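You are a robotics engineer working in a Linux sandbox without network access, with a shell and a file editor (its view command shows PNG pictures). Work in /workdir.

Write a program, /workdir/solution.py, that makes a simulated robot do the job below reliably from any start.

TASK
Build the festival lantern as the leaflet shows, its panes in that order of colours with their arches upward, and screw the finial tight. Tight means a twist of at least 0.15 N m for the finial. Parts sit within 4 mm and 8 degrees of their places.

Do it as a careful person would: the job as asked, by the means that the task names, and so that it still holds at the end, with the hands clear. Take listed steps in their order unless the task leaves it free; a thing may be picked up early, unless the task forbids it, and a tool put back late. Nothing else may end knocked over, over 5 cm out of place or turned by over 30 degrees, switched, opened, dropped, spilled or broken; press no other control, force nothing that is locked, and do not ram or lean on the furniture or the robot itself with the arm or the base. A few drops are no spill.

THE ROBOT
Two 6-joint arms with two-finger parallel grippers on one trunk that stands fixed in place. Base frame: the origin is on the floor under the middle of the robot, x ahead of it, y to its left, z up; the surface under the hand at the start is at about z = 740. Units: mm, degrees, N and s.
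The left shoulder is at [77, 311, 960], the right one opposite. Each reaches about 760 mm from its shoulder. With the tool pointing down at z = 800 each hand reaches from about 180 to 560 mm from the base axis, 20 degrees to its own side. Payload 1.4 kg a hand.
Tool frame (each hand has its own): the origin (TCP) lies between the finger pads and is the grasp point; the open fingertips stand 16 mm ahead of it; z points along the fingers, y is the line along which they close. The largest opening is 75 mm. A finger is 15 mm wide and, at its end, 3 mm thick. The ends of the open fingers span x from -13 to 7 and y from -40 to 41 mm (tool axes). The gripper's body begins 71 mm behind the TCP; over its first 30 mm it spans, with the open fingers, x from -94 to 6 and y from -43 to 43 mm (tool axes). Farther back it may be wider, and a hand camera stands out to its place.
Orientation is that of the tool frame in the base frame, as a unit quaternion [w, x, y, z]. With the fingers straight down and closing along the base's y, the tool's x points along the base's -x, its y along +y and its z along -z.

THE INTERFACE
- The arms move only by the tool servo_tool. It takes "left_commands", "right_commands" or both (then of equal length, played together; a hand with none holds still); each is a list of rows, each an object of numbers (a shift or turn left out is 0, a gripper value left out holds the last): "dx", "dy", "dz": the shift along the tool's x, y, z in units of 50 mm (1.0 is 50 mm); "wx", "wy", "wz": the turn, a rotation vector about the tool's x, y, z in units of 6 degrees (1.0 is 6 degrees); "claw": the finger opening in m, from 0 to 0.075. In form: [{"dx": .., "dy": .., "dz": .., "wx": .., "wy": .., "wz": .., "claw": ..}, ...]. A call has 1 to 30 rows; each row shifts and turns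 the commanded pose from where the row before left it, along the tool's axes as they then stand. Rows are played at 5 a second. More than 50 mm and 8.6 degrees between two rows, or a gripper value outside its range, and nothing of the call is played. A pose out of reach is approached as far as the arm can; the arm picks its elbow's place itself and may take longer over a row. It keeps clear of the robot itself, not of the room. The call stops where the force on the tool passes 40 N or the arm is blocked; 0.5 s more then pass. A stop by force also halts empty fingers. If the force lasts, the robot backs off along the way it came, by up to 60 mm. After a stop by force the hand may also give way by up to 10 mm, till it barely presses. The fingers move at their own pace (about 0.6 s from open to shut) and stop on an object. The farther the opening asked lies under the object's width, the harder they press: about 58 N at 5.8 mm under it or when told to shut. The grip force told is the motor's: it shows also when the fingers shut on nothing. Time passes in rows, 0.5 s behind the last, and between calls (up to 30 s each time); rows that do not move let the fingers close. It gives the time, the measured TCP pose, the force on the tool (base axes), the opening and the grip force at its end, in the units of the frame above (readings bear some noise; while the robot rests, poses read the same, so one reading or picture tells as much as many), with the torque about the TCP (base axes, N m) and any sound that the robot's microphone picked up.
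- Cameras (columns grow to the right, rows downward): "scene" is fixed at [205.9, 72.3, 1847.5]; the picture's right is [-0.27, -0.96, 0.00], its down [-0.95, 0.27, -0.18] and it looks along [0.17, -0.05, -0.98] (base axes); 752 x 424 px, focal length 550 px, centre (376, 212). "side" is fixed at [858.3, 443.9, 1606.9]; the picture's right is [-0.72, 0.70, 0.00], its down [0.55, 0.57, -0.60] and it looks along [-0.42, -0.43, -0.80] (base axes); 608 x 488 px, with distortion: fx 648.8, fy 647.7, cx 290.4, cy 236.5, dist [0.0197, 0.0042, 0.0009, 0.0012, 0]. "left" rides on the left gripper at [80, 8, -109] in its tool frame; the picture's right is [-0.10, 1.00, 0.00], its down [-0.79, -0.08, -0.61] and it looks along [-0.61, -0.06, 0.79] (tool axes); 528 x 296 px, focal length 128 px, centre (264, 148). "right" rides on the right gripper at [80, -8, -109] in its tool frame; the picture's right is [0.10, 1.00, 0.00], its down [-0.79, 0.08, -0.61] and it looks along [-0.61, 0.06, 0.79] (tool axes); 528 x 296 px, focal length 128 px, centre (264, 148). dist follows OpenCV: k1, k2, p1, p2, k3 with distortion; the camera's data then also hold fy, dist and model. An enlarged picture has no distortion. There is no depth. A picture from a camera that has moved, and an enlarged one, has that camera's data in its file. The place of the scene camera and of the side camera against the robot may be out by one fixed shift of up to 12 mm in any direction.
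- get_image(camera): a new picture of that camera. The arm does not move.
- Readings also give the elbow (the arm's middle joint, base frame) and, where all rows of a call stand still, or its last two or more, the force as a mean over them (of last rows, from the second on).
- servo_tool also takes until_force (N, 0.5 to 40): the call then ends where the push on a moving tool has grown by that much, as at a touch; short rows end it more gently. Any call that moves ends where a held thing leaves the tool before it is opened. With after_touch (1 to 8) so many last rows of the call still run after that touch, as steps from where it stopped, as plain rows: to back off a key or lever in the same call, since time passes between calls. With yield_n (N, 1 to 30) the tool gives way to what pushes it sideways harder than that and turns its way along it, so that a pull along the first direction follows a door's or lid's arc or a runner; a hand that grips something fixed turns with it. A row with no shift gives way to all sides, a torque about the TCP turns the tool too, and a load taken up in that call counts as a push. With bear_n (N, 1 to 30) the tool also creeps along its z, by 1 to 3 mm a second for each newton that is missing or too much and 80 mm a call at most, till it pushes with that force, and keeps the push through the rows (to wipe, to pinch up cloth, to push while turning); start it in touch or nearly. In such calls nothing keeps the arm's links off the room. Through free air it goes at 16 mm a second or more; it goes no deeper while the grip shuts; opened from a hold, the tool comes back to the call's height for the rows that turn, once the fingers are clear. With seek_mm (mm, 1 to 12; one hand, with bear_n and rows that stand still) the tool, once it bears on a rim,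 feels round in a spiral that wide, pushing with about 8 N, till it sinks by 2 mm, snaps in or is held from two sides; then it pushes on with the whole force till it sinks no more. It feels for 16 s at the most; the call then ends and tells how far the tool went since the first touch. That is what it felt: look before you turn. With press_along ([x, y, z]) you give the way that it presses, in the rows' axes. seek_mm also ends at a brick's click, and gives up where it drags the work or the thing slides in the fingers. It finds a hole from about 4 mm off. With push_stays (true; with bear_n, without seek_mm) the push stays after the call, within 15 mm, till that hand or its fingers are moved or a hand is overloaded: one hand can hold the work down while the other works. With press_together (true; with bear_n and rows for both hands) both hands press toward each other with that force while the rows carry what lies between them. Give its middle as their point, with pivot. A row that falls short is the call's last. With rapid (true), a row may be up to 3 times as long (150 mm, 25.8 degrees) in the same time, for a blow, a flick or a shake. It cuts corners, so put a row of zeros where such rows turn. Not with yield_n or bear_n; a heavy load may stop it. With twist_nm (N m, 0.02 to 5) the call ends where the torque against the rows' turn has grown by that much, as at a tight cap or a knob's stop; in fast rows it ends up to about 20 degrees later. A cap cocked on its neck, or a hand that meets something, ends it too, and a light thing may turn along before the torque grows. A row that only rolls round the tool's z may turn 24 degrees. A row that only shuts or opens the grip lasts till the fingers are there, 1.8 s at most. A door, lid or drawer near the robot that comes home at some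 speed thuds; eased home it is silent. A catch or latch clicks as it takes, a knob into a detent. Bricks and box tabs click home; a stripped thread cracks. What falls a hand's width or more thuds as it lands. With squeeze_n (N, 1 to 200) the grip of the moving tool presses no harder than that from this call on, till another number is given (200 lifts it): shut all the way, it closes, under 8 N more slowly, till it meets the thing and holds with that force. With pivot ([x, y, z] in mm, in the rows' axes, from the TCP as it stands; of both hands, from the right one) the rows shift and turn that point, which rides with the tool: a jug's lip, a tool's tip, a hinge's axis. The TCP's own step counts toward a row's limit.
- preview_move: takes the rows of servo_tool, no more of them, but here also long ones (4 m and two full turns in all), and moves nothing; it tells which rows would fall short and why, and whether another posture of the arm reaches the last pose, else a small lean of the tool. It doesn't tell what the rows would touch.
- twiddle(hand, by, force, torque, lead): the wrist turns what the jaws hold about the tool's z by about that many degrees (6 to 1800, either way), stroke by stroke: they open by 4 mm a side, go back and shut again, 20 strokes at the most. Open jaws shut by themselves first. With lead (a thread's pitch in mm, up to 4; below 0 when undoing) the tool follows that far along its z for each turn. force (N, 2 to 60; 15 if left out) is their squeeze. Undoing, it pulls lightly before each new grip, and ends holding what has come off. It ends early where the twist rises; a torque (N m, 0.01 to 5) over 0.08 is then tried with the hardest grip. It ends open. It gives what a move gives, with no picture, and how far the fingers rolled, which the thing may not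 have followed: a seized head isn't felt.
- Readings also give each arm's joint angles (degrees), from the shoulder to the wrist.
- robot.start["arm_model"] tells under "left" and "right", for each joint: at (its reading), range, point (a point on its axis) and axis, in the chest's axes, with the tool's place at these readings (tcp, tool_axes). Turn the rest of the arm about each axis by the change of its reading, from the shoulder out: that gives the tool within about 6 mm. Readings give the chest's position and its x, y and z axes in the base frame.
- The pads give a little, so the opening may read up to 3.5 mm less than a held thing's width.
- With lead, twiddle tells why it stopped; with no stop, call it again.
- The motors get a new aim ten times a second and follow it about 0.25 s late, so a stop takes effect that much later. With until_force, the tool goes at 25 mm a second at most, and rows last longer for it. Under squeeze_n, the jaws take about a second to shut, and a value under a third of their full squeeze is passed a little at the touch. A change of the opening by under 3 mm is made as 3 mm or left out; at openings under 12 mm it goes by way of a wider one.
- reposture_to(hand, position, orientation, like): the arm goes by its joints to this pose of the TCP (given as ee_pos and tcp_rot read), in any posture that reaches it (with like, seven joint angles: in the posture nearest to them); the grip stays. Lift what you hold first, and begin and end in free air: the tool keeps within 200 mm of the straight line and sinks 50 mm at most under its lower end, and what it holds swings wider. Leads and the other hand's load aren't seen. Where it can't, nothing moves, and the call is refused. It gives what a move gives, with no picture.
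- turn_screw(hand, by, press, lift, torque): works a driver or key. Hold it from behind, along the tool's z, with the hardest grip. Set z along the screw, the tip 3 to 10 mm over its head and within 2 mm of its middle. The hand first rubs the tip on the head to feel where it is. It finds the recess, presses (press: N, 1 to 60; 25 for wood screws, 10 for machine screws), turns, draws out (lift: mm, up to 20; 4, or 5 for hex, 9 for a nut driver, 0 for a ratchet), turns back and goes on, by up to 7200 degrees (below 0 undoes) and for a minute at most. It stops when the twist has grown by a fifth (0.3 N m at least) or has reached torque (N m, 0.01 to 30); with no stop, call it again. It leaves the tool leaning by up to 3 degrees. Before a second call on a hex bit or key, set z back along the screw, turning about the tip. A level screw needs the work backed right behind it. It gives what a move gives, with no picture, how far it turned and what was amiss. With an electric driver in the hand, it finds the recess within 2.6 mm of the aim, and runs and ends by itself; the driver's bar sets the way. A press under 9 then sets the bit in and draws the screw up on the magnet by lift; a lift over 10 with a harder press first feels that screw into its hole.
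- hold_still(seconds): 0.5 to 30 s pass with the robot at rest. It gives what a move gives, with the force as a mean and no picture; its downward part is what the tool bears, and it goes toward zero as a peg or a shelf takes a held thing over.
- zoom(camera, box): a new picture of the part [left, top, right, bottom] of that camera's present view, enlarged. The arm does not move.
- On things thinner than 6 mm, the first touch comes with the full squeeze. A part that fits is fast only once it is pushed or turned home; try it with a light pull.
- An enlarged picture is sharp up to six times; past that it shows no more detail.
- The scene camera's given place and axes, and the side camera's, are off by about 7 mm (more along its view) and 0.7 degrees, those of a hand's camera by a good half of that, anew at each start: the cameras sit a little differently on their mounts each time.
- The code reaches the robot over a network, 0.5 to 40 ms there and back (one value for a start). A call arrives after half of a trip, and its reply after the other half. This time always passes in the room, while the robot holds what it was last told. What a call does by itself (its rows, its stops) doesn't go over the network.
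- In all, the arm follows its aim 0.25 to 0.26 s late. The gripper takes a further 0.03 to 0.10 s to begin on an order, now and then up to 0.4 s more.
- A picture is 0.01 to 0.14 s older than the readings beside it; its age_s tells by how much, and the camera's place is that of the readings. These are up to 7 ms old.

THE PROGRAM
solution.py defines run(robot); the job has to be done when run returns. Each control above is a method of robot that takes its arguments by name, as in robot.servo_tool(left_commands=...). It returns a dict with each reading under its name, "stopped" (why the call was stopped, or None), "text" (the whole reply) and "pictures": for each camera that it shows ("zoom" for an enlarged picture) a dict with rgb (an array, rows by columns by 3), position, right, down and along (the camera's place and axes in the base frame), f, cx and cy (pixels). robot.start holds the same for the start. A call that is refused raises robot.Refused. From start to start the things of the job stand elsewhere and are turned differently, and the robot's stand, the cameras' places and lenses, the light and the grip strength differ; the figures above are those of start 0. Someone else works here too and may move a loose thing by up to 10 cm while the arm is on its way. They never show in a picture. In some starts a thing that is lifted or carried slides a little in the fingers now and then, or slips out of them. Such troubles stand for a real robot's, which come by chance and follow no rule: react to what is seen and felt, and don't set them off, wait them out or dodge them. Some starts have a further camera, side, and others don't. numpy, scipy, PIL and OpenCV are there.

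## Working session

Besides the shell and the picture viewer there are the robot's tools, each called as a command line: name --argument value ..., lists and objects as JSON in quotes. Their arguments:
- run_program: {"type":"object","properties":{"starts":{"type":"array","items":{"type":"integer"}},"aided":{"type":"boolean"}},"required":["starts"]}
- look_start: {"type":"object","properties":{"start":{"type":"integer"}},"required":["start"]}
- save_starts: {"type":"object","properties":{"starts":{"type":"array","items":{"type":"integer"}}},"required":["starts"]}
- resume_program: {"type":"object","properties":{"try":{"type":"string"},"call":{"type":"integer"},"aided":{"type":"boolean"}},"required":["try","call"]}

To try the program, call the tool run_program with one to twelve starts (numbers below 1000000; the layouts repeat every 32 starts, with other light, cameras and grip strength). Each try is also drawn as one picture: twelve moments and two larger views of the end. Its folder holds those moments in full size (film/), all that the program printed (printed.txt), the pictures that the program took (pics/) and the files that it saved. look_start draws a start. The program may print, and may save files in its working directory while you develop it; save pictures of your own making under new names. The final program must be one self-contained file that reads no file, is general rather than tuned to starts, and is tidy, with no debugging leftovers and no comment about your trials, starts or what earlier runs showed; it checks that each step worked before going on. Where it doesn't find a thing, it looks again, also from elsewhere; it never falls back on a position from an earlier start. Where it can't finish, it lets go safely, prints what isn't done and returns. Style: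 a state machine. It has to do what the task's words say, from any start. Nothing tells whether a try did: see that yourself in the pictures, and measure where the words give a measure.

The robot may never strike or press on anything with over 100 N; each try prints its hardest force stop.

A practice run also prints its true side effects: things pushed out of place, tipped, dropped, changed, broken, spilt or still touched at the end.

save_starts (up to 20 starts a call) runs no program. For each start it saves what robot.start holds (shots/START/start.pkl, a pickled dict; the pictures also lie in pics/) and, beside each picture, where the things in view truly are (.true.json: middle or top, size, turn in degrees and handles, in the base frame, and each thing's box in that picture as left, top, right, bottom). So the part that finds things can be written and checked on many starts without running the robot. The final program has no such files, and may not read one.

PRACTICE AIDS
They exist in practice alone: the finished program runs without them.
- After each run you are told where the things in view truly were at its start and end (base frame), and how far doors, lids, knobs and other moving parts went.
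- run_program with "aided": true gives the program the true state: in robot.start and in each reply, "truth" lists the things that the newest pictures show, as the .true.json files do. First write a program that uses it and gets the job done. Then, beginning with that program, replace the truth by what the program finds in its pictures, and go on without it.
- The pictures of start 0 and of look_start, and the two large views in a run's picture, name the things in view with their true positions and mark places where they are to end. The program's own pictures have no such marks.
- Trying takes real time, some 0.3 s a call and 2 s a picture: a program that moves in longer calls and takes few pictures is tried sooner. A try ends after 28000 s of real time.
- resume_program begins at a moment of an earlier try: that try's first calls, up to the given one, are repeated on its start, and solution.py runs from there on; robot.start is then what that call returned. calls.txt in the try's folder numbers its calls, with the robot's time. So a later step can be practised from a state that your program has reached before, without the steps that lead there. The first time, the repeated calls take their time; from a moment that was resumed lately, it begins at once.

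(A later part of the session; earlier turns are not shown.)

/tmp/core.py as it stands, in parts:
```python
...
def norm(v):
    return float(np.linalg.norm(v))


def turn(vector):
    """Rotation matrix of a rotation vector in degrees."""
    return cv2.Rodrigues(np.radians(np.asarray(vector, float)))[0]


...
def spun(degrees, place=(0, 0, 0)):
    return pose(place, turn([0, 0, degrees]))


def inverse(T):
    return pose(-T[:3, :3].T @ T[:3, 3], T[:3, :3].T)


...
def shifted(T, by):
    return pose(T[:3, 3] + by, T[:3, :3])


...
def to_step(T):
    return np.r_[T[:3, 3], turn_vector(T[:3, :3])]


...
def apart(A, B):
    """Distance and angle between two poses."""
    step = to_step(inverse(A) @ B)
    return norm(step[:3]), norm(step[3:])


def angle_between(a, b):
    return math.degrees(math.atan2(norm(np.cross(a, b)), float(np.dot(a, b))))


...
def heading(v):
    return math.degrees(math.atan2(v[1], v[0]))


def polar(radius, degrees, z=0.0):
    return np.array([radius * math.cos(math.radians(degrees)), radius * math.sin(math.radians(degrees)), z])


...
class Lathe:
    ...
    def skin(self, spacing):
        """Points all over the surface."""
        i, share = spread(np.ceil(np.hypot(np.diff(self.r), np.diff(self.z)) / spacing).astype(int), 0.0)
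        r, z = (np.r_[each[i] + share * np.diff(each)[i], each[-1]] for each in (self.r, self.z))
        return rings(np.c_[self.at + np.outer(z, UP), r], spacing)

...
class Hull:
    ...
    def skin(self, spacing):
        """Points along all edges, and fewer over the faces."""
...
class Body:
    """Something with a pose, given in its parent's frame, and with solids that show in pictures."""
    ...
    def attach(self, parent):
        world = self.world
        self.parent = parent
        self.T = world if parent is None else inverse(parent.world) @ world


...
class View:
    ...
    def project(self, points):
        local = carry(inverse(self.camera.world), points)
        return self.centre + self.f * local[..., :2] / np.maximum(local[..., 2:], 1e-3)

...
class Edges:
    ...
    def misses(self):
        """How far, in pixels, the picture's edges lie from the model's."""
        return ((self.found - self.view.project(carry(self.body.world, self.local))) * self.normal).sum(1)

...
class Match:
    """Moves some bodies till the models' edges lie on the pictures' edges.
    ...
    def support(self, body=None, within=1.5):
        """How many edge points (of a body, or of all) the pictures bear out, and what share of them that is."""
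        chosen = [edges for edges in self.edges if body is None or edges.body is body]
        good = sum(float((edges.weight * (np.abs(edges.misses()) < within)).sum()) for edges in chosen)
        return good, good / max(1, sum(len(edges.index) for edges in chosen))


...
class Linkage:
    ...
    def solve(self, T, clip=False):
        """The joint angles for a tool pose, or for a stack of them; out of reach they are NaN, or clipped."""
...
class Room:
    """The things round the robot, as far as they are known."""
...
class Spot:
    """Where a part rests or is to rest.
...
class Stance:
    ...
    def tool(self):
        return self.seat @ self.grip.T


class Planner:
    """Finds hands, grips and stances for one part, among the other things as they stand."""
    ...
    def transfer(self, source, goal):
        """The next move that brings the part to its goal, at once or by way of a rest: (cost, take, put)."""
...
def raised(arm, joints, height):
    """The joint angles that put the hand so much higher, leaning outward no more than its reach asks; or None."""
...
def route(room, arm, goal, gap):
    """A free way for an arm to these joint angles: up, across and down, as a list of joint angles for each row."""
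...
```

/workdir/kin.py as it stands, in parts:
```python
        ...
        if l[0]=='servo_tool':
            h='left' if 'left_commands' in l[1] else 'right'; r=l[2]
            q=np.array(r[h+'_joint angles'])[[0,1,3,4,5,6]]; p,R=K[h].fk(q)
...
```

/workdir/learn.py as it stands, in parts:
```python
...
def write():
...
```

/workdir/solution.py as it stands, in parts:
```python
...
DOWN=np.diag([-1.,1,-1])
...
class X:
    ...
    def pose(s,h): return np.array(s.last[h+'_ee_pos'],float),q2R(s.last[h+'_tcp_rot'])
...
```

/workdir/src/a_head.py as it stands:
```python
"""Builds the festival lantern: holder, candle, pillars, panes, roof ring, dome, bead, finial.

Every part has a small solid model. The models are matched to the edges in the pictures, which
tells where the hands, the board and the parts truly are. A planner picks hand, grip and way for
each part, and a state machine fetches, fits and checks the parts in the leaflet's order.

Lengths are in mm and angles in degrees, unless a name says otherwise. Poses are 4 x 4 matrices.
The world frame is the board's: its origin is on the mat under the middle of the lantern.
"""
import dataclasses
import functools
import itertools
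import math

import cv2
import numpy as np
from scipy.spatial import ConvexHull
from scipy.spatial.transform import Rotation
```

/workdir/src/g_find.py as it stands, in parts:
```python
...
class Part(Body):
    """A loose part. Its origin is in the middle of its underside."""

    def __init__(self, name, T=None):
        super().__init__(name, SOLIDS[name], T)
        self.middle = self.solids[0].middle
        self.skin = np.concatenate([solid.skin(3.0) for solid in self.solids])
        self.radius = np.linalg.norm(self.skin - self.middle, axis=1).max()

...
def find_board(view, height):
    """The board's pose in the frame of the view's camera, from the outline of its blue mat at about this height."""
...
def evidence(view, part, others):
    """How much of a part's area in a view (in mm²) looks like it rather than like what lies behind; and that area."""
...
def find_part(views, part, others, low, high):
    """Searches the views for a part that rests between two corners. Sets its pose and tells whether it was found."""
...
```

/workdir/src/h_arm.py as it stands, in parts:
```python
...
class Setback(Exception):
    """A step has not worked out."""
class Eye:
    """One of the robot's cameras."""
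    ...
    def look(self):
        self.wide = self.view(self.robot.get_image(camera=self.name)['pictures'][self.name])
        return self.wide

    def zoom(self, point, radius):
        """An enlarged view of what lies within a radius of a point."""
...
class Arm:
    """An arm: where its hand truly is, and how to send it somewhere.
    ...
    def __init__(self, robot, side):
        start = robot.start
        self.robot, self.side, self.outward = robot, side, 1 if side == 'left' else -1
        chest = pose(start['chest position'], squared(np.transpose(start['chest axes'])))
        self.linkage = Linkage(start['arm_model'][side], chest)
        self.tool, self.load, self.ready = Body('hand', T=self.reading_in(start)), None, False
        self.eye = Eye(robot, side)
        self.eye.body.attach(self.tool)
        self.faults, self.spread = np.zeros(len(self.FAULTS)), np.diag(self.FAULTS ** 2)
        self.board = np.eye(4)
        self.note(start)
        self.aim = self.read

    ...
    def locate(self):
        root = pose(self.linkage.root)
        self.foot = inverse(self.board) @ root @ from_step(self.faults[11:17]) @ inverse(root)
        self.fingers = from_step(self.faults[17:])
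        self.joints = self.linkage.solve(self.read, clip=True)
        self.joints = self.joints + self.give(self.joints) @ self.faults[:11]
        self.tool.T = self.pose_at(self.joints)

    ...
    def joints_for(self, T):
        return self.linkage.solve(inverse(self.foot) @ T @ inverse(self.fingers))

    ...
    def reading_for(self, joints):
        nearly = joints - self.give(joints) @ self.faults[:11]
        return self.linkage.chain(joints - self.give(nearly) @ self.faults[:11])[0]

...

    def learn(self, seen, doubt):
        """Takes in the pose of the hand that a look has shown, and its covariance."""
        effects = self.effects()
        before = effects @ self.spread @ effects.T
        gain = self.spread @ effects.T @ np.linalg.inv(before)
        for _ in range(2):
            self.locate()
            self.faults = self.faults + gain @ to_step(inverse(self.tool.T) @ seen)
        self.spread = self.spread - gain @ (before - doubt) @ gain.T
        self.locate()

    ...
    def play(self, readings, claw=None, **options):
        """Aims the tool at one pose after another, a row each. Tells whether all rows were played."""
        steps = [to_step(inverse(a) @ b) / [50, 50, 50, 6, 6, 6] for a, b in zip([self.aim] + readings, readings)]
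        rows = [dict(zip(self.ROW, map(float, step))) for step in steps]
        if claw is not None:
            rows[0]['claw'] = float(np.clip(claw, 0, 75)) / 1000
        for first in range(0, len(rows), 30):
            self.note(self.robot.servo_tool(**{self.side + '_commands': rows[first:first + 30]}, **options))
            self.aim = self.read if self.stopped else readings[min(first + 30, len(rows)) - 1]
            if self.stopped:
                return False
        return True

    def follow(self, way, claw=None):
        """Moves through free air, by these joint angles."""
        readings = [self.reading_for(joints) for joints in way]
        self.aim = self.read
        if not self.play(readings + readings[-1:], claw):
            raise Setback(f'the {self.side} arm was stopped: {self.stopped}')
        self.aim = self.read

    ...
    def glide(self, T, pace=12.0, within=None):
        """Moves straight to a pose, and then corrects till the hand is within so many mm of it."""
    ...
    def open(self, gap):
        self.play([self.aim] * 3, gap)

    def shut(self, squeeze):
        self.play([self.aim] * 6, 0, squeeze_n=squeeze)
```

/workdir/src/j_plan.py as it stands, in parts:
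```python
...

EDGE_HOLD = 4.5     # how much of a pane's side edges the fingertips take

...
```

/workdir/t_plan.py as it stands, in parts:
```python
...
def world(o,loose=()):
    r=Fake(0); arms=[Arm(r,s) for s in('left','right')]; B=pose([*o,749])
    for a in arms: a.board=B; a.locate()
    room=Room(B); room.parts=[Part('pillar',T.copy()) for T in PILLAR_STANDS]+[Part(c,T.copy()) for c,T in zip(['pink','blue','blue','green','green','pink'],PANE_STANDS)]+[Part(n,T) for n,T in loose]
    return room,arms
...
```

```bash
cd /workdir && python3 - <<'EOF'
p='/workdir/src/g_find.py'; s=open(p).read()
s=s.replace('''    def __init__(self, name, T=None):
        super().__init__(name, SOLIDS[name], T)
''','''    def __init__(self, name, T=None, steady=False):
        super().__init__(name, SOLIDS[name], T)
        self.steady = steady    # in a stand or in the lantern, so that it can serve as a landmark
''')
open(p,'w').write(s)
EOF
cat > src/k_job.py <<'EOF'


# ---------------------------------------------------------------------------- the job

class State(enum.Enum):
    SURVEY, CHOOSE, PLAN, FETCH, CARRY, FIT, CHECK, SEARCH, SCREW, FINISH, GIVE_UP, END = range(12)


class Step:
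    """A part that the leaflet asks for, and its place."""

    def __init__(self, name, T, mouth, ways=None):
        self.name, self.spot, self.part = name, Spot(T, mouth, ways, name in PANE_COLOURS), None


def leaflet(shoulder):
    """The steps in the leaflet's order. Among pillars and among panes, those farthest from a shoulder come first."""
    def far_first(steps):
        return sorted(steps, key=lambda step: -norm(step.spot.T[:2, 3] - shoulder[:2]))

    pillars = [Step('pillar', pose(polar(SOCKET_RADIUS, angle, FLOOR_Z)), 12) for angle in range(30, 360, 60)]
    panes = [Step(PANE_COLOURS[angle // 60 % 3], spun(angle, polar(SLOT_RADIUS, angle, FLOOR_Z)), 12,
                  [[15 * UP, polar(aside, angle, 19)] for aside in (18, -18)]) for angle in range(0, 360, 60)]
    return ([Step('holder', pose(FLOOR_Z * UP), 4.4), Step('candle', pose(19 * UP), 13)]
            + far_first(pillars) + far_first(panes)
            + [Step('ring', pose(106 * UP), 16), Step('dome', pose(111 * UP), 7),
               Step('bead', pose(179 * UP), 22), Step('finial', pose(193.3 * UP), 8)])


class Job:
    LOOSE = ('dome', 'ring', 'candle', 'holder', 'bead', 'finial')

    def __init__(self, robot):
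        self.robot = robot
        self.arms = [Arm(robot, side) for side in ('left', 'right')]
        self.overhead = Eye(robot, 'scene')
        self.room = self.steps = self.step = self.part = self.take = self.put = None

    def run(self):
        state = State.SURVEY
        while state is not State.END:
            try:
                state = getattr(self, state.name.lower())()
            except Setback as setback:
                state = self.recover(state, setback)

    def recover(self, state, setback):
        print(state.name, setback)
        return State.END

    # looking

    def observe(self, arm, focus, radius, parts=None, coarse=False, wobble=1.0):
        """Looks through a hand's camera, and corrects the poses of the hand and of some parts."""
        parts = parts or {}
        doubt = arm.doubt(wobble)
        scene = self.room.scene() + [arm.tool]
        marks = self.room.fixtures + [part for part in self.room.parts if part.steady and part not in parts]
        views = [arm.eye.look(), arm.eye.zoom(focus, radius)]
        pixels = math.sqrt(np.trace(doubt[:3, :3])) + 3 * math.sqrt(np.trace(doubt[3:, 3:]))
        Match(views[:1], scene, {arm.tool: doubt}, [each for each in (24, 16, 10, 6) if each < 3 * pixels] + [4], marks)
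        if coarse:
            Match(views[1:], scene, parts, [20, 14, 9], list(parts), 4.0)
        match = Match(views, scene, {arm.tool: doubt, **parts}, [7, 5, 4], marks + list(parts))
        arm.learn(arm.tool.T, match.doubt(arm.tool))
        return views, match

    def calibrate(self, arm):
        """Finds where a hand's camera sits, from the fingertips, and gets a first idea of the arm's faults."""
        for place, tilt, swing in (((370, 200, 960), 25, 0), ((400, 130, 930), 35, 25), ((380, 200, 920), 15, -20)):
            self.travel(arm, self.posture(arm, place, tilt, swing), 50)
            if not arm.ready:
                self.observe(arm, arm.tool.T[:3, 3], 100)
                tips = Body('fingertips', arm.tool.solids[2::3], parent=arm.tool)
                view = arm.eye.zoom(carry(arm.tool.T, [-10, 0, 0]), 42)
                Match([view], self.room.scene() + [arm.tool], {arm.eye.body: [3.5, 3.5, 3.5, 0.35, 0.35, 0.35]},
                      [24, 16, 10, 6, 4], [tips], 3.0)
                arm.forget()
                arm.ready = True
            self.observe(arm, np.zeros(3), 110)

    # moving

    def posture(self, arm, place, tilt, swing=0):
        """The joint angles for a place in the robot's frame (on the arm's own side), with the hand tilted outward."""
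        place = np.multiply(place, [1, arm.outward, 1])
        rotation = turn([0, 0, heading(place - arm.linkage.root) - swing * arm.outward]) @ DOWN @ turn([0, -tilt, 0])
        return arm.linkage.solve(pose(place, rotation)) + arm.faults[:6]

    def travel(self, arm, joints, gap=None):
        arm.follow(route(self.room, arm, joints, arm.gap if gap is None else max(gap, arm.gap)), gap)

    def park(self, arm):
        joints = self.posture(arm, (190, 500, 1000), 0)
        if np.abs(joints - arm.joints).max() > 6:
            self.travel(arm, joints)

    # the states

    def survey(self):
        eye, seen = self.overhead, self.overhead.body.T
        eye.body.T = inverse(find_board(eye.look(), 749)) @ seen
        self.settle_board(seen)
        for arm in self.arms:
            self.park(arm)
        views = self.overview()
        Match([eye.wide], self.room.scene(), {eye.body: [25, 25, 25, 1.5, 1.5, 1.5]}, [14, 8, 5])
        Match(views, self.room.scene(), {eye.body: [10, 10, 10, 0.6, 0.6, 0.6]}, [6, 4])
        self.settle_board(seen)
        for T in PANE_STANDS:
            panes = [Part(colour, T, True) for colour in PANE_COLOURS]
            self.room.parts.append(max(panes, key=lambda pane: evidence(views[0], pane, self.room.fixtures)[0]))
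        for name in self.LOOSE:
            part = Part(name)
            if not find_part(views, part, self.room.scene(), (-240, -620), (175, 440)):
                raise Setback(f'the {name} is not to be seen')
            self.room.parts.append(part)
        self.steps = leaflet(carry(self.arms[0].foot, self.arms[0].linkage.root))
        return State.CHOOSE

    def settle_board(self, seen):
        board = seen @ inverse(self.overhead.body.T)
        board = spun(heading(board[:3, 0]), board[:3, 3])
        self.room = Room(board)
        self.room.parts = [Part('pillar', T, True) for T in PILLAR_STANDS]
        for arm in self.arms:
            arm.board = board
            arm.locate()

    def overview(self):
        self.overhead.look()
        return [self.overhead.zoom((-40, y, 20), 225) for y in (230, -60, -350)]

    def choose(self):
        self.step = next((step for step in self.steps if step.part is None), None)
        return State.PLAN if self.step else State.FINISH

    def plan(self):
        used = [step.part for step in self.steps]
        parts = [part for part in self.room.parts if part.name == self.step.name and part not in used]
        best = (np.inf, None, None)
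        for part in sorted(parts, key=lambda part: part.T[0, 3] + 0.1 * part.T[1, 3])[:2]:
            plan = Planner(self.room, self.arms, part).transfer(self.source(part), self.step.spot)
            if plan[0] < best[0] - 1:
                best, self.part = plan, part
        _, self.take, self.put = best
        if not self.take:
            raise Setback(f'no hand can bring the {self.step.name} to its place')
        return State.FETCH

    def source(self, part):
        return Spot(part.T, 12 if part.steady else 0)

    def restance(self, stance, spot, grip=None):
        stance = Planner(self.room, self.arms, self.part).stance(stance.arm, grip or stance.grip, spot)
        if not stance:
            raise Setback(f'the hand has no room for the {self.part.name}')
        return stance

    def fetch(self):
        arm, part, grip = self.take.arm, self.part, self.take.grip
        for other in self.arms:
            if other is not arm:
                self.park(other)
        if not arm.ready:
            self.calibrate(arm)
        radius = part.radius + 22
        near = arm.joints_for(shifted(self.take.tool, self.take.back))
        self.travel(arm, raised(arm, near, 40), min(75, grip.width + grip.spare))
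        self.observe(arm, part.centre, radius + 15, {part: part.doubt(0.5, 1) if part.steady else part.doubt((5, 5, 2), 8, 12)}, not part.steady)
        take = self.restance(self.take, self.source(part))
        self.travel(arm, arm.joints_for(shifted(take.tool, take.back)))
        hold = inverse(part.T) @ take.tool
        self.observe(arm, part.centre, radius, {part: part.doubt(0.5, 1) if part.steady else part.doubt(1.5, 3)})
        arm.glide(part.T @ hold, 8, 0.6)
        self.observe(arm, part.centre, radius, {part: part.doubt(0.5, 1) if part.steady else part.doubt(1, 2)})
        arm.glide(part.T @ hold, 8, 0.6)
        arm.shut(grip.squeeze)
        if not grip.width - 4.5 < arm.gap < grip.width + 2.5 or arm.gap < 0.8:
            raise Setback(f'the fingers have missed the {part.name}')
        part.attach(arm.tool)
        arm.load, part.steady = part, False
        self.observe(arm, part.centre, radius, {part: part.doubt(1, 2)})
        arm.glide(shifted(arm.tool.T, take.way[-1]), 6)
        self.observe(arm, part.centre, radius, {part: part.doubt(1.5, 3)})
        return State.CARRY

    def carry(self):
        arm, part = self.put.arm, self.part
        put = self.put = self.restance(self.put, self.put.spot, dataclasses.replace(self.put.grip, T=inverse(part.T)))
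        self.travel(arm, arm.joints_for(shifted(put.tool, put.way[-1])))
        self.observe(arm, part.centre - 10 * UP, part.radius + 25, {part: part.doubt(1, 2)})
        return State.FIT

    def fit(self):
        put, part = self.put, self.part
        arm = put.arm
        hover = shifted(put.seat, put.way[0])
        for attempt in range(5):
            arm.glide(hover @ inverse(part.T), 6, 0.3)
            self.observe(arm, part.world[:3, 3], max(40, 0.8 * part.radius + 15), {part: part.doubt(0.4, 0.7)})
            if norm((part.world - hover)[:2, 3]) < 0.4 and angle_between(part.world[:3, 2], hover[:3, 2]) < 0.8:
                break
        self.insert()
        self.observe(arm, part.centre, part.radius + 20, {part: part.doubt(1, 2)}, wobble=4)
        arm.load = None
        part.attach(None)
        arm.open(put.grip.width + (EASE + 3 if put.spot.slot else put.grip.spare))
        arm.glide(shifted(arm.tool.T, put.back), 8)
        return State.CHECK

    def insert(self):
        put, part = self.put, self.part
        arm = put.arm
        start = arm.tool.T
        depth = part.world[2, 3] - put.seat[2, 3] - put.grip.short * put.spot.slot
        for down in np.arange(2, depth + 6, 2):
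            arm.play([arm.reading_for(arm.joints_for(shifted(start, -down * UP)))])
            if down - (start[2, 3] - arm.tool.T[2, 3]) > 3.5:
                break
        arm.play([arm.read])

    def check(self):
        put, part = self.put, self.part
        self.observe(put.arm, part.centre, part.radius + 20, {part: part.doubt(2, 3)})
        part.steady = put.spot.mouth > 0
        if put.spot is self.step.spot:
            self.step.part = part
        return State.CHOOSE

    def finish(self):
        for arm in self.arms:
            self.park(arm)
        return State.END


def run(robot):
    Job(robot).run()
EOF
sed -i 's/^import functools/import enum\nimport functools/' src/a_head.py
python3 - <<'EOF'
p='/workdir/src/h_arm.py'; s=open(p).read()
s=s.replace('''        self.faults, self.spread = np.zeros(len(self.FAULTS)), np.diag(self.FAULTS ** 2)
        self.board = np.eye(4)
''','''        self.board, self.faults, self.spread = np.eye(4), np.zeros(len(self.FAULTS)), np.diag(self.FAULTS ** 2)
''')
s=s.replace('''    def learn(self, seen, doubt):''','''    def forget(self):
        self.spread = np.diag(self.FAULTS ** 2)

    def learn(self, seen, doubt):''')
open(p,'w').write(s)
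EOF
cat > devlog.py <<'EOF'


# ---- development logging
import time as _time, pickle as _pickle, traceback as _tb, os as _os
np.set_printoptions(precision=2, suppress=True, linewidth=220)
_LOG = open('log.txt', 'w'); _N = [0, 0.0, 0]; _TRUTH = [None]; _JOB = [None]; _OBS = []
def log(*a):
    print(f'[{_N[0]:4d} {_N[1]:6.1f}]', *a, file=_LOG, flush=True)
class _Robot:
    def __init__(s, r): s.r = r; s.start = r.start; s.Refused = r.Refused
    def __getattr__(s, n):
        def f(**k):
            r = getattr(s.r, n)(**k); _N[0] += 1; _N[1] = r.get('time_s', _N[1])
            if r.get('truth'): _TRUTH[0] = r['truth']
            if r.get('stopped'): log('   STOPPED', r['stopped'])
            t = r.get('text', '')
            for l in t.split('\n'):
                if any(w in l.lower() for w in ('sound', 'click', 'thud', 'crack', 'heard', 'micro')): log('   TEXT', l[:200])
            if n == 'servo_tool' and set(k) - {'left_commands', 'right_commands', 'squeeze_n'} or n in ('twiddle',): log('   REPLY', [l[:200] for l in t.split('\n') if not l.startswith(('left_', 'right_', 'chest', 'time_s'))])
            return r
        return f
def _overlay(view, scene, match):
    im = view.rgb[:, :, ::-1].copy()
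    for e in match.edges:
        if e.view is view:
            for p, w, m in zip(view.project(carry(e.body.world, e.local)), e.weight, e.misses()):
                q = np.round(p).astype(int)
                if 0 <= q[0] < im.shape[1] and 0 <= q[1] < im.shape[0]: im[q[1], q[0]] = (0, 255, 0) if w > .3 and abs(m) < 1.5 else (0, 0, 255)
    return im
def _pdesc(p):
    T = p.world; s = f'{p.name} {T[:3, 3]} ax{np.degrees(T[:2, 2])}'
    if p.parent: s += f' inhand {to_step(p.T @ _JOB[0].take.grip.T)}' if False else ''
    t = _TRUTH[0]
    if t and _JOB[0].O is not None:
        t = t['things'] if isinstance(t, dict) else t
        c = carry(T, (p.skin.min(0) + p.skin.max(0)) / 2); k = 'pane' if p.name in PANE_COLOURS else p.name
        t = [x for x in t if k in x['name'].split()[-1]]
        if t:
            x = min(t, key=lambda x: norm(x['centre'] - _JOB[0].O - c)); s += f' | est-true {c - (x["centre"] - _JOB[0].O)} tilt {x["tilt"]}'
    return s
_observe = Job.observe
def _obs(self, arm, focus, radius, parts=None, *a, **k):
    T0 = arm.tool.T.copy(); P0 = {p: p.T.copy() for p in parts or {}}; t = _time.process_time()
    views, m = _observe(self, arm, focus, radius, parts, *a, **k); _N[2] += 1
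    log(f' obs{_N[2]} {arm.side[0]} tcp {arm.tool.T[:3, 3]} d {to_step(inverse(T0) @ arm.tool.T)} sup {m.support()[0]:.0f}/{m.support()[1]:.2f} {_time.process_time() - t:.1f}s')
    for p in P0: log(f'      {_pdesc(p)} moved {to_step(inverse(P0[p]) @ p.T)} sup {m.support(p)[0]:.0f}/{m.support(p)[1]:.2f}')
    cv2.imwrite(f'o{_N[2]:03d}.jpg', np.hstack([_overlay(v, None, m) for v in views]), [1, 90, cv2.IMWRITE_JPEG_SAMPLING_FACTOR, cv2.IMWRITE_JPEG_SAMPLING_FACTOR_444])
    _OBS.append(dict(n=_N[2], call=_N[0], side=arm.side, tool=arm.tool.T, read=arm.read, gap=arm.gap, mount=arm.eye.body.T, bal=views[0].balance, free=[self.room.parts.index(p) for p in P0 if p in self.room.parts],
                     parts=[(p.name, p.world, p.steady, p.parent is not None) for p in self.room.parts], cams=[(v.f, v.centre) for v in views], truth=_TRUTH[0]))
    return views, m
Job.observe = _obs
_play = Arm.play
def _pl(self, readings, claw=None, **o):
    r = _play(self, readings, claw, **o); e = self.foot[:3, :3] @ (self.read[:3, 3] - readings[-1][:3, 3])
    log(f'   play {self.side[0]} n{len(readings)} claw {claw} {o or ""} tcp {self.tool.T[:3, 3]} err {e} {apart(self.read, readings[-1])[1]:.2f} F {self.force} M {self.torque} gap {self.gap}')
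    return r
Arm.play = _pl
def _sdesc(s):
    if s is None: return 'None'
    T = s.tool; q = s.arm.joints_for(T); return f'{s.arm.side[0]} at {s.seat[:3, 3].round()} tilt{angle_between(T[:3, 2], -UP):.0f} w{s.grip.width} c{s.cost:.1f} q{q.round()}'
def _wrap(name):
    f = getattr(Job, name)
    def g(self, *a):
        log('STATE', name, self.step.name if self.step else '', *a); r = f(self, *a)
        if name == 'survey': log(self.arms[0].board[:3, 3], [(p.name, p.T[:3, 3].round().tolist()) for p in self.room.parts[6:]])
        if name == 'plan' and r is State.FETCH: log('   take', _sdesc(self.take), '| put', _sdesc(self.put))
        return r
    setattr(Job, name, g)
for _n in [s.name.lower() for s in State] + ['recover']:
    if hasattr(Job, _n): _wrap(_n)
def run(robot):
    job = _JOB[0] = Job(_Robot(robot)); job.O = None; t = robot.start.get('truth')
    if t:
        t = t['things'] if isinstance(t, dict) else t
        p = np.array([x['centre'] for x in t if 'pillar' in x['name']]); job.O = np.array([p[:, 0].min() + 100, p[:, 1].max() - 200, 749])
    try: globals().get('experiment', Job.run)(job)
    except Exception: log(_tb.format_exc()); print(_tb.format_exc()[-400:])
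    log('END cpu', _time.process_time()); _pickle.dump(_OBS, open('obs.pkl', 'wb'))
EOF
cat > build.sh <<'EOF'
#!/bin/bash
# build.sh [extra files]: dev build ; build.sh final : final build
cd /workdir
if [ "$1" = final ]; then cat $(ls src/*.py | LC_ALL=C sort) > solution.py; else cat $(ls src/*.py | LC_ALL=C sort) devlog.py "$@" > solution.py; fi
python3 -m py_compile solution.py && wc -l solution.py
EOF
chmod +x build.sh
cat > x1.py <<'EOF'
def experiment(job):
    job.survey(); job.steps=job.steps[:4]
    state=State.CHOOSE
    while state is not State.END: state=getattr(job,state.name.lower())()
EOF
./build.sh x1.py
```

```text
1657 solution.py
```

run_program --starts '[0]' --aided true

```text
start 0: the program ran to its end; ended at 282 s after 309 calls; force stops 0; side effects: none; picture: runs/007_start0/film.png
truly, at the start (base frame, mm): lantern pillar middle [365.0, 115.0, 802.0], turned -90.0 degrees; lantern pane middle [365.0, 242.0, 792.0], turned -90.0 degrees; lantern pillar middle [440.0, 115.0, 802.0], turned -90.0 degrees; lantern pane middle [440.0, 322.0, 792.0], turned -90.0 degrees; lantern pillar middle [515.0, 115.0, 802.0], turned -90.0 degrees; lantern pane middle [440.0, 242.0, 792.0], turned -90.0 degrees; lantern pillar middle [365.0, 170.0, 802.0], turned -90.0 degrees; lantern pane middle [515.0, 322.0, 792.0], turned -90.0 degrees; lantern pillar middle [440.0, 170.0, 802.0], turned -90.0 degrees; lantern pane middle [515.0, 242.0, 792.0], turned -90.0 degrees; lantern pillar middle [515.0, 170.0, 802.0], turned -90.0 degrees; lantern pane middle [365.0, 322.0, 792.0], turned -90.0 degrees; candle holder middle [579.0, 41.0, 757.0], turned 87.0 degrees; battery candle middle [244.0, -191.0, 766.0], turned -164.0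 degrees; roof ring middle [480.0, -230.0, 755.0], turned -90.0 degrees; lantern dome middle [413.0, -434.0, 794.0], turned 62.0 degrees
truly, at the end (base frame, mm): lantern pillar middle [496.0, -59.0, 778.0], turned 147.0 degrees; lantern pane middle [365.0, 242.0, 792.0], turned -90.0 degrees; lantern pillar middle [440.0, 115.0, 802.0], turned -90.0 degrees; lantern pane middle [440.0, 322.0, 792.0], turned -90.0 degrees; lantern pillar middle [515.0, 115.0, 802.0], turned -90.0 degrees; lantern pane middle [440.0, 242.0, 792.0], turned -90.0 degrees; lantern pillar middle [389.0, -154.0, 756.0], turned -106.0 degrees; lantern pane middle [515.0, 322.0, 792.0], turned -90.0 degrees; lantern pillar middle [440.0, 170.0, 802.0], turned -90.0 degrees; lantern pane middle [515.0, 242.0, 792.0], turned -90.0 degrees; lantern pillar middle [515.0, 170.0, 802.0], turned -90.0 degrees; lantern pane middle [365.0, 322.0, 792.0], turned -90.0 degrees; candle holder middle [473.0, -38.0, 773.0], turned 55.0 degrees; battery candle middle [473.0, -39.0, 799.0], turned -123.0 degrees; roof ring middle [480.0, -230.0, 755.0], turned -90.0 degrees; lantern dome middle [413.0, -434.0, 794.0], turned 62.0 degrees
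```

```bash
cd /workdir && sed -n 1,110p runs/007_start0/log.txt | cut -c1-210
```

```text
[   0    0.0] STATE survey 
[   2    3.2]    play l n12 claw None  tcp [-271.85  517.33  250.39] err [ 0.05 -0.73 -0.59] 0.45 F [ 0.   0.2 -0.1] M [-0.03  0.01  0.01] gap 75.0
[   3    7.8]    play r n20 claw None  tcp [-272.89 -484.19  248.4 ] err [-0.91 -2.21 -2.6 ] 0.38 F [-0.2  0.7 -0.2] M [ 0.01  0.02 -0.04] gap 75.0
[   7    7.8] [462.2  -18.04 749.44] [('pink', [-100.0, 272.0, 0.0]), ('blue', [-100.0, 352.0, 0.0]), ('blue', [-25.0, 272.0, 0.0]), ('green', [-25.0, 352.0, 0.0]), ('green', [50.0, 272.0, 0.0]), ('pink', [50.0
[   7    7.8] STATE choose 
[   7    7.8] STATE plan holder
[   7    7.8]    take l at [114.  71.   0.] tilt29 w46 c2.1 q[27. 62. 59. 31. 98. 16.] | put l at [ 0.  0. 16.] tilt30 w46 c3.2 q[38. 45. 89. 16. 89. -1.]
[   7    7.8] STATE fetch holder
[   8   17.8]    play l n19 claw 50  tcp [-90.19 219.08 211.3 ] err [1.27 0.84 0.67] 0.55 F [ 0.3 -1.2 -0.1] M [ 0.02 -0.02 -0.02] gap 50.1
[  10   17.8]  obs1 l tcp [-97.05 232.06 206.76] d [11.4  10.29 -0.38 -0.82  0.26  1.22] sup 629/0.91 0.6s
[  13   17.8]  obs2 l tcp [-91.03 230.13 207.56] d [-6.08  0.1   1.91 -0.01 -0.2  -0.04] sup 1156/0.91 0.6s
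[  14   21.5]    play l n9 claw 50  tcp [-60.73 160.86 177.58] err [0.93 2.07 1.01] 0.48 F [0.3 0.2 0.9] M [-0.02  0.02 -0.02] gap 50.1
[  16   21.5]  obs3 l tcp [-61.42 160.28 178.25] d [-0.43 -0.88 -0.55 -0.21  0.25 -0.09] sup 984/0.87 0.4s
[  17   25.1]    play l n13 claw 50  tcp [-83.36 225.93 168.5 ] err [-1.18 -3.04  1.67] 0.37 F [ 0.3  0.2 -0.3] M [-0.03 -0.02 -0.01] gap 50.1
[  19   25.1]  obs4 l tcp [-83.63 226.98 167.99] d [0.38 1.06 0.44 0.04 0.16 0.11] sup 1031/0.89 0.4s
[  20   29.2]    play l n14 claw 64.0  tcp [101.33  73.36  93.22] err [-0.14  0.43 -0.15] 0.44 F [ 0.1  0.6 -0.1] M [-0.02 -0.02  0.01] gap 64.1
[  22   29.2]  obs5 l tcp [103.28  76.29  90.97] d [-0.21  3.2   2.67 -0.22  0.28  0.21] sup 576/0.92 0.3s
[  22   29.2]       holder [114.55  70.87  -0.46] ax[-0.49 -0.02] | est-true [ 0.46 -0.14 -0.46] tilt 0 moved [ 0.77 -0.09 -0.63 -0.24 -1.9   5.04] sup 56/0.93
[  23   31.2]    play l n5 claw None  tcp [100.37  72.1   51.62] err [-0.43  0.29 -0.7 ] 0.25 F [ 0.3 -0.4  0.4] M [-0.03 -0.01 -0.01] gap 64.1
[  25   31.2]  obs6 l tcp [101.45  74.11  50.87] d [-0.4   2.09  1.12 -0.02  0.03 -0.1 ] sup 671/0.92 0.3s
[  25   31.2]       holder [115.4   70.79  -0.51] ax[1.65 0.16] | est-true [ 1.61 -0.19 -0.51] tilt 0 moved [ 0.83 -0.16 -0.06  0.02  2.15 -0.01] sup 104/0.89
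[  26   33.0]    play l n5 claw None  tcp [112.16  72.42  22.44] err [1.31 1.27 0.85] 0.36 F [-1.7  1.1  0. ] M [0.   0.01 0.01] gap 64.1
[  27   34.0]    play l n2 claw None  tcp [111.07  71.32  21.24] err [ 0.22  0.17 -0.36] 0.28 F [0.3 0.2 1.3] M [-0.01  0.01  0.  ] gap 64.1
[  29   34.0]  obs7 l tcp [110.55  69.91  21.53] d [ 0.22 -1.45 -0.44  0.02 -0.06  0.  ] sup 651/0.86 0.3s
[  29   34.0]       holder [115.33  70.84  -0.65] ax[-1.16  0.05] | est-true [ 1.15 -0.16 -0.65] tilt 0 moved [-0.06  0.05 -0.14 -0.16 -2.81  0.  ] sup 85/0.96
[  30   35.4]    play l n3 claw None  tcp [108.73  71.83  18.05] err [-0.98  0.66 -3.12] 0.79 F [ 1.2 -1.5 -0.2] M [-0.02 -0.01  0.  ] gap 64.1
[  31   36.3]    play l n2 claw None  tcp [109.71  71.04  22.19] err [-0.01 -0.13  0.99] 0.25 F [-0.4  1.   0. ] M [ 0.02 -0.02  0.  ] gap 64.1
[  32   37.3]    play l n2 claw None  tcp [110.11  71.13  21.9 ] err [ 0.4  -0.03  0.69] 0.20 F [ 1.7 -0.7 -1.6] M [ 0.03  0.03 -0.02] gap 64.1
[  33   38.2]    play l n2 claw None  tcp [109.61  71.33  21.28] err [-0.1   0.17  0.08] 0.13 F [ 1.1 -1.1 -0.9] M [-0.01  0.    0.  ] gap 64.1
[  34   40.7]    play l n6 claw 0 {'squeeze_n': 30.0} tcp [110.01  71.83  21.89] err [0.4 0.5 0.6] 0.11 F [-0.8  0.9 -0.5] M [ 0.   -0.03  0.01] gap 45.1
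[  36   40.7]  obs8 l tcp [109.97  71.84  21.58] d [ 0.2   0.01  0.24 -0.05  0.02  0.01] sup 636/0.83 0.3s
[  36   40.7]       holder [116.88  71.24   1.94] ax[1.18 0.11] | est-true [ 2.02 -0.74 -0.06] tilt 0 moved [ 1.68  0.21  2.87  0.12  2.33 -0.01] sup 95/0.83
[  37   42.5]    play l n5 claw None  tcp [110.53  71.73  39.06] err [ 0.47 -0.02 -2.67] 0.32 F [ 0.1 -0.3 -0.9] M [-0.01  0.02  0.03] gap 45.1
[  39   42.5]  obs9 l tcp [110.19  71.68  38.23] d [ 0.72 -0.08  0.54 -0.    0.05  0.14] sup 656/0.92 0.3s
[  39   42.5]       holder [117.15  71.19  18.53] ax[ 1.51 -0.04] | est-true [ 2.33  0.18 -0.48] tilt 0 moved [ 0.14  0.03 -0.03 -0.01  0.04 -0.  ] sup 113/0.97
[  39   42.5] STATE carry holder
[  40   45.8]    play l n11 claw None  tcp [-7.68  4.32 61.11] err [-1.94 -0.32  1.  ] 0.57 F [-0.3  0.2  0.2] M [ 0.   -0.03  0.  ] gap 45.1
[  42   45.8]  obs10 l tcp [-8.19  4.26 61.81] d [-0.08 -0.36 -0.79  0.07  0.08 -0.02] sup 1128/0.90 0.3s
[  42   45.8]       holder [-2.39 -0.43 42.38] ax[-0.34 -0.43] | est-true [ 1.55 -1.48 -0.62] tilt 2 moved [-0.16  0.01  0.03  0.38  0.37 -0.  ] sup 77/0.80
[  42   45.8] STATE fit holder
[  43   47.6]    play l n5 claw None  tcp [-5.4   4.65 43.39] err [ 0.26 -0.07  0.43] 0.13 F [-0.4  0.4 -0.2] M [0.03 0.04 0.01] gap 45.1
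[  44   48.5]    play l n2 claw None  tcp [-6.3   5.04 42.49] err [-0.64  0.33 -0.47] 0.23 F [-0.8  0.2  0.8] M [ 0.   -0.01  0.  ] gap 45.1
[  45   49.5]    play l n2 claw None  tcp [-4.2   4.25 43.38] err [ 1.46 -0.47  0.44] 0.09 F [-1.2  0.9  0. ] M [0.04 0.   0.  ] gap 45.1
[  46   50.4]    play l n2 claw None  tcp [-6.3   5.25 41.61] err [-0.64  0.53 -1.37] 0.08 F [ 1.4 -0.8 -1.1] M [0.05 0.02 0.02] gap 45.1
[  47   51.3]    play l n2 claw None  tcp [-6.59  4.75 42.51] err [-0.94  0.03 -0.47] 0.08 F [ 1.   0.3 -0.8] M [-0.01  0.   -0.02] gap 45.1
[  49   51.3]  obs11 l tcp [-6.55  5.15 41.79] d [ 0.58  0.33  0.48 -0.03  0.03 -0.08] sup 1148/0.79 0.3s
[  49   51.3]       holder [-0.69  0.31 22.43] ax[-0.38  0.41] | est-true [ 1.24 -1.62 -0.57] tilt 2 moved [ 0.15  0.06  0.07 -0.2  -0.55  0.  ] sup 40/0.47
[  50   52.6]    play l n2 claw None  tcp [-4.46  4.66 44.16] err [1.24 0.07 1.19] 0.45 F [-0.6 -0.4  0.1] M [-0.02  0.04  0.  ] gap 45.1
[  51   53.5]    play l n2 claw None  tcp [-4.75  4.06 43.86] err [ 0.94 -0.53  0.89] 0.13 F [ 0.3  0.8 -0.2] M [-0.01 -0.01 -0.01] gap 45.1
[  52   54.4]    play l n2 claw None  tcp [-6.15  5.26 41.46] err [-0.45  0.66 -1.51] 0.42 F [ 0.6 -0.1 -0.3] M [ 0.   -0.02  0.01] gap 45.1
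[  53   55.3]    play l n2 claw None  tcp [-6.85  5.25 41.96] err [-1.15  0.66 -1.01] 0.22 F [ 0.4 -0.9 -0.4] M [-0.03 -0.02 -0.02] gap 45.1
[  54   56.2]    play l n2 claw None  tcp [-4.65  4.26 43.94] err [ 1.04 -0.33  0.99] 0.15 F [-1.2  0.4 -1.2] M [0.01 0.01 0.01] gap 45.1
[  56   56.2]  obs12 l tcp [-5.    3.93 44.18] d [-0.08 -0.48 -0.23 -0.07 -0.    0.01] sup 1145/0.82 0.3s
[  56   56.2]       holder [ 0.73 -0.87 24.75] ax[-0.02  0.29] | est-true [ 1.71 -1.82 -0.25] tilt 1 moved [ 0.02 -0.06 -0.01 -0.17 -0.1   0.  ] sup 47/0.55
[  57   57.5]    play l n2 claw None  tcp [-6.11  4.72 43.39] err [-0.42  0.14  0.39] 0.28 F [-0.3 -0.1 -0.3] M [-0.02 -0.01  0.04] gap 45.1
[  58   58.4]    play l n2 claw None  tcp [-5.7   3.92 44.29] err [-0.03 -0.66  1.3 ] 0.39 F [-0.6  0.7 -0.4] M [-0.02 -0.04  0.02] gap 45.1
[  59   59.3]    play l n2 claw None  tcp [-5.9   4.13 43.8 ] err [-0.22 -0.46  0.8 ] 0.28 F [ 0.9  0.1 -1.2] M [ 0.04  0.01 -0.02] gap 45.1
[  60   60.3]    play l n2 claw None  tcp [-5.51  5.53 42.78] err [ 0.18  0.94 -0.21] 0.43 F [ 0.5 -0.4 -0.4] M [ 0.   -0.02 -0.01] gap 45.1
[  61   61.2]    play l n2 claw None  tcp [-5.6   4.33 42.4 ] err [ 0.08 -0.26 -0.6 ] 0.25 F [ 0.9  0.  -0.6] M [0.01 0.03 0.01] gap 45.1
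[  63   61.2]  obs13 l tcp [-5.1   4.94 42.47] d [-0.03  0.79 -0.05  0.   -0.04 -0.11] sup 1183/0.82 0.4s
[  63   61.2]       holder [ 0.62  0.24 22.97] ax[-0.02 -0.21] | est-true [ 1.6  -1.77 -1.03] tilt 1 moved [ 0.02 -0.05 -0.02  0.08 -0.02 -0.  ] sup 43/0.53
[  64   62.5]    play l n2 claw None  tcp [-6.29  5.43 40.58] err [-0.63  0.76 -2.46] 0.27 F [ 0.7 -0.7  0. ] M [ 0.01 -0.03 -0.04] gap 45.1
[  65   63.4]    play l n2 claw None  tcp [-5.1   4.82 44.15] err [0.56 0.17 1.14] 0.27 F [-0.2 -0.2  0. ] M [ 0.01 -0.02 -0.01] gap 45.1
[  66   64.3]    play l n2 claw None  tcp [-5.6   4.72 43.76] err [0.06 0.07 0.74] 0.27 F [ 0.5 -0.3  0.4] M [ 0.03 -0.01 -0.03] gap 45.1
[  67   65.2]    play l n2 claw None  tcp [-6.79  4.73 41.96] err [-1.13  0.06 -1.06] 0.30 F [-0.2 -0.2 -0.1] M [ 0.01  0.03 -0.02] gap 45.1
[  68   66.1]    play l n2 claw None  tcp [-5.19  3.33 44.54] err [ 0.46 -1.33  1.55] 0.30 F [-1.4  0.1 -0.3] M [ 0.03 -0.02  0.  ] gap 45.1
[  70   66.1]  obs14 l tcp [-5.04  3.17 44.47] d [-0.14 -0.03  0.18 -0.01  0.01  0.06] sup 1151/0.83 0.3s
[  70   66.1]       holder [ 0.66 -1.7  24.98] ax[0.15 0.29] | est-true [ 1.66 -1.65 -1.02] tilt 1 moved [ 0.01 -0.02 -0.03 -0.12  0.09 -0.  ] sup 52/0.60
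[  71   67.4]    play l n2 claw None  tcp [-5.55  4.77 43.19] err [0.16 0.1  0.16] 0.20 F [ 1.3 -1.  -1. ] M [ 0.01  0.   -0.02] gap 45.1
[  72   68.3]    play l n2 claw None  tcp [-6.85  5.57 41.21] err [-1.14  0.9  -1.84] 0.20 F [ 0.1 -0.7 -0.4] M [ 0.02 -0.01  0.02] gap 45.1
[  73   69.2]    play l n2 claw None  tcp [-4.66  4.37 43.5 ] err [ 1.06 -0.3   0.47] 0.32 F [ 0.3  0.3 -0.5] M [ 0.   -0.02  0.  ] gap 45.1
[  74   70.1]    play l n2 claw None  tcp [-5.55  4.38 42.7 ] err [ 0.16 -0.3  -0.34] 0.21 F [-0.8  0.7 -0.5] M [0.02 0.01 0.01] gap 45.1
[  75   71.0]    play l n2 claw None  tcp [-5.65  4.58 43.7 ] err [ 0.06 -0.1   0.66] 0.22 F [ 1.2 -1.2 -0.1] M [ 0.    0.02 -0.03] gap 45.1
[  77   71.0]  obs15 l tcp [-5.54  5.2  43.55] d [ 0.35  0.54 -0.04 -0.07  0.09  0.02] sup 1166/0.82 0.3s
[  77   71.0]       holder [ 0.35  0.41 23.98] ax[-0.02 -0.07] | est-true [ 1.33 -1.58 -1.01] tilt 1 moved [ 0.13  0.01 -0.07 -0.02  0.    0.  ] sup 33/0.47
[  78   72.1]    play l n1 claw None  tcp [-5.95  5.68 41.85] err [-0.44  0.62  0.16] 0.50 F [ 1.  -0.5 -1.1] M [0.   0.   0.01] gap 45.1
[  79   72.8]    play l n1 claw None  tcp [-5.45  5.18 40.75] err [0.06 0.12 1.07] 0.55 F [ 0.7 -0.5 -0.4] M [0.   0.05 0.01] gap 45.1
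[  80   73.6]    play l n1 claw None  tcp [-4.65  5.59 38.55] err [0.86 0.52 0.87] 0.36 F [-1.6  1.6  0.1] M [-0.01  0.   -0.02] gap 45.1
[  81   74.3]    play l n1 claw None  tcp [-4.35  4.69 37.24] err [ 1.16 -0.38  1.58] 0.44 F [-0.6  1.4 -0.1] M [ 0.02  0.04 -0.01] gap 45.1
[  82   75.1]    play l n1 claw None  tcp [-4.15  4.89 36.24] err [ 1.35 -0.17  2.58] 0.44 F [ 0.9 -0.1  0.1] M [0.01 0.04 0.03] gap 45.1
[  83   75.8]    play l n1 claw None  tcp [-4.74  4.49 34.36] err [ 0.75 -0.57  2.68] 0.52 F [-0.7  0.8  1.5] M [0.01 0.05 0.02] gap 45.1
[  84   76.5]    play l n1 claw None  tcp [-4.14  3.88 35.36] err [ 0.6 -0.6  1. ] 0.30 F [-1.3 -1.   0.9] M [0.05 0.03 0.  ] gap 45.1
[  86   76.5]  obs16 l tcp [-4.63  3.25 35.27] d [ 0.01 -0.79  0.09  0.04 -0.04 -0.03] sup 1094/0.84 0.4s
[  86   76.5]       holder [ 1.58 -1.83 15.63] ax[-1.01  0.9 ] | est-true [ 1.42 -1.69 -0.37] tilt 1 moved [ 0.27  0.04 -0.14 -0.2  -0.87 -0.  ] sup 47/0.76
[  87   78.3]    play l n3 claw 64.0  tcp [-4.13  3.16 35.86] err [ 1.09 -0.7   1.61] 0.23 F [-0.2 -0.5  0.8] M [0.   0.   0.02] gap 64.1
[  88   79.8]    play l n5 claw None  tcp [-10.32   7.63  63.48] err [ 0.66 -1.07 -3.25] 0.11 F [ 1.1 -0.8 -0.8] M [0.03 0.01 0.02] gap 64.1
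[  88   79.8] STATE check holder
[  90   79.8]  obs17 l tcp [-10.31   7.81  63.42] d [ 0.12  0.14 -0.    0.01  0.05  0.03] sup 1290/0.86 0.3s
[  90   79.8]       holder [ 0.65 -1.15 15.06] ax[-0.69  0.37] | est-true [ 0.53 -1.08 -0.94] tilt 0 moved [-1.16  0.12 -0.54  0.29  0.54 -0.  ] sup 60/0.86
[  90   79.8] STATE choose holder
[  90   79.8] STATE plan candle
[  90   79.8]    take l at [-222. -161.   -9.] tilt30 w38 c1.2 q[ 67.  49.  85.  18.  79. -20.] | put l at [ 0.  0. 19.] tilt30 w38 c3.7 q[ 38.  45.  85.  20.  84. -11.]
[  90   79.8] STATE fetch candle
[  91   85.2]    play l n15 claw 56.0  tcp [-221.51 -149.22   94.64] err [ 0.12 -0.49  1.46] 0.58 F [-0.5  0.4 -0.6] M [0.01 0.01 0.04] gap 56.0
[  93   85.2]  obs18 l tcp [-222.51 -148.21   93.14] d [ 1.64 -1.    0.77  0.12  0.26 -0.07] sup 94/0.67 0.2s
[  93   85.2]       candle [-219.4  -161.23   -7.79] ax[0.43 1.39] | est-true [1.8  0.4  1.21] tilt 0 moved [ 2.21  0.02  1.17 -1.26  0.36 -0.37] sup 79/0.83
[  94   87.3]    play l n6 claw None  tcp [-220.69 -145.5    55.  ] err [-1.66  2.13  0.9 ] 0.39 F [-1.3 -0.4 -0.1] M [-0.04  0.01 -0.01] gap 56.0
[  96   87.3]  obs19 l tcp [-220.95 -145.12   54.54] d [ 0.56 -0.25  0.2   0.04  0.1  -0.03] sup 125/0.70 0.2s
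[  96   87.3]       candle [-219.33 -160.89   -8.07] ax[0.4  1.32] | est-true [1.86 0.71 0.92] tilt 0 moved [ 0.07  0.36 -0.28  0.08 -0.03  0.  ] sup 106/0.81
[  97   89.2]    play l n6 claw None  tcp [-218.21 -154.81   23.77] err [0.93 1.16 0.77] 0.28 F [-0.2  0.9  0.8] M [ 0.02  0.01 -0.04] gap 56.0
[  98   90.1]    play l n2 claw None  tcp [-219.   -155.72   23.06] err [0.14 0.26 0.07] 0.21 F [-0.2  1.1  0.4] M [-0.01 -0.01  0.  ] gap 56.0
[ 100   90.1]  obs20 l tcp [-219.25 -155.5    23.04] d [ 0.2  -0.25 -0.09 -0.06  0.01 -0.08] sup 157/0.73 0.2s
[ 100   90.1]       candle [-221.85 -161.35   -7.77] ax[0.42 0.5 ] | est-true [-0.66 -0.12  1.23] tilt 0 moved [-2.53 -0.48  0.28  0.81  0.02  0.01] sup 109/0.78
[ 101   91.3]    play l n2 claw None  tcp [-221.83 -158.6    22.9 ] err [-0.18 -1.7  -0.46] 0.69 F [-0.5  1.5 -0.3] M [0.   0.02 0.  ] gap 56.0
[ 102   92.2]    play l n2 claw None  tcp [-221.81 -155.96   22.12] err [-0.17  0.9  -1.26] 0.46 F [-0.6  1.8  0. ] M [-0.02  0.01 -0.06] gap 56.0
[ 103   93.1]    play l n2 claw None  tcp [-221.43 -157.69   24.4 ] err [ 0.21 -0.8   1.04] 0.10 F [ 0.2  0.6 -0.2] M [ 0.03  0.   -0.02] gap 56.0
[ 104   94.0]    play l n2 claw None  tcp [-222.12 -157.17   23.31] err [-0.48 -0.3  -0.07] 0.23 F [0.7 0.5 0. ] M [0.   0.01 0.  ] gap 56.0
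[ 105   94.9]    play l n2 claw None  tcp [-221.92 -156.07   21.51] err [-0.26  0.8  -1.86] 0.16 F [-0.8 -0.4 -0.5] M [ 0.   -0.01 -0.03] gap 56.0
[ 106   97.4]    play l n6 claw 0 {'squeeze_n': 30.0} tcp [-222.02 -156.77   22.21] err [-0.11 -0.7   0.7 ] 0.16 F [ 0.1  0.1 -0.2] M [-0.02  0.03 -0.01] gap 36.7
[ 108   97.4]  obs21 l tcp [-222.71 -156.87   22.14] d [-0.05 -0.69  0.11  0.05 -0.    0.03] sup 144/0.67 0.2s
```

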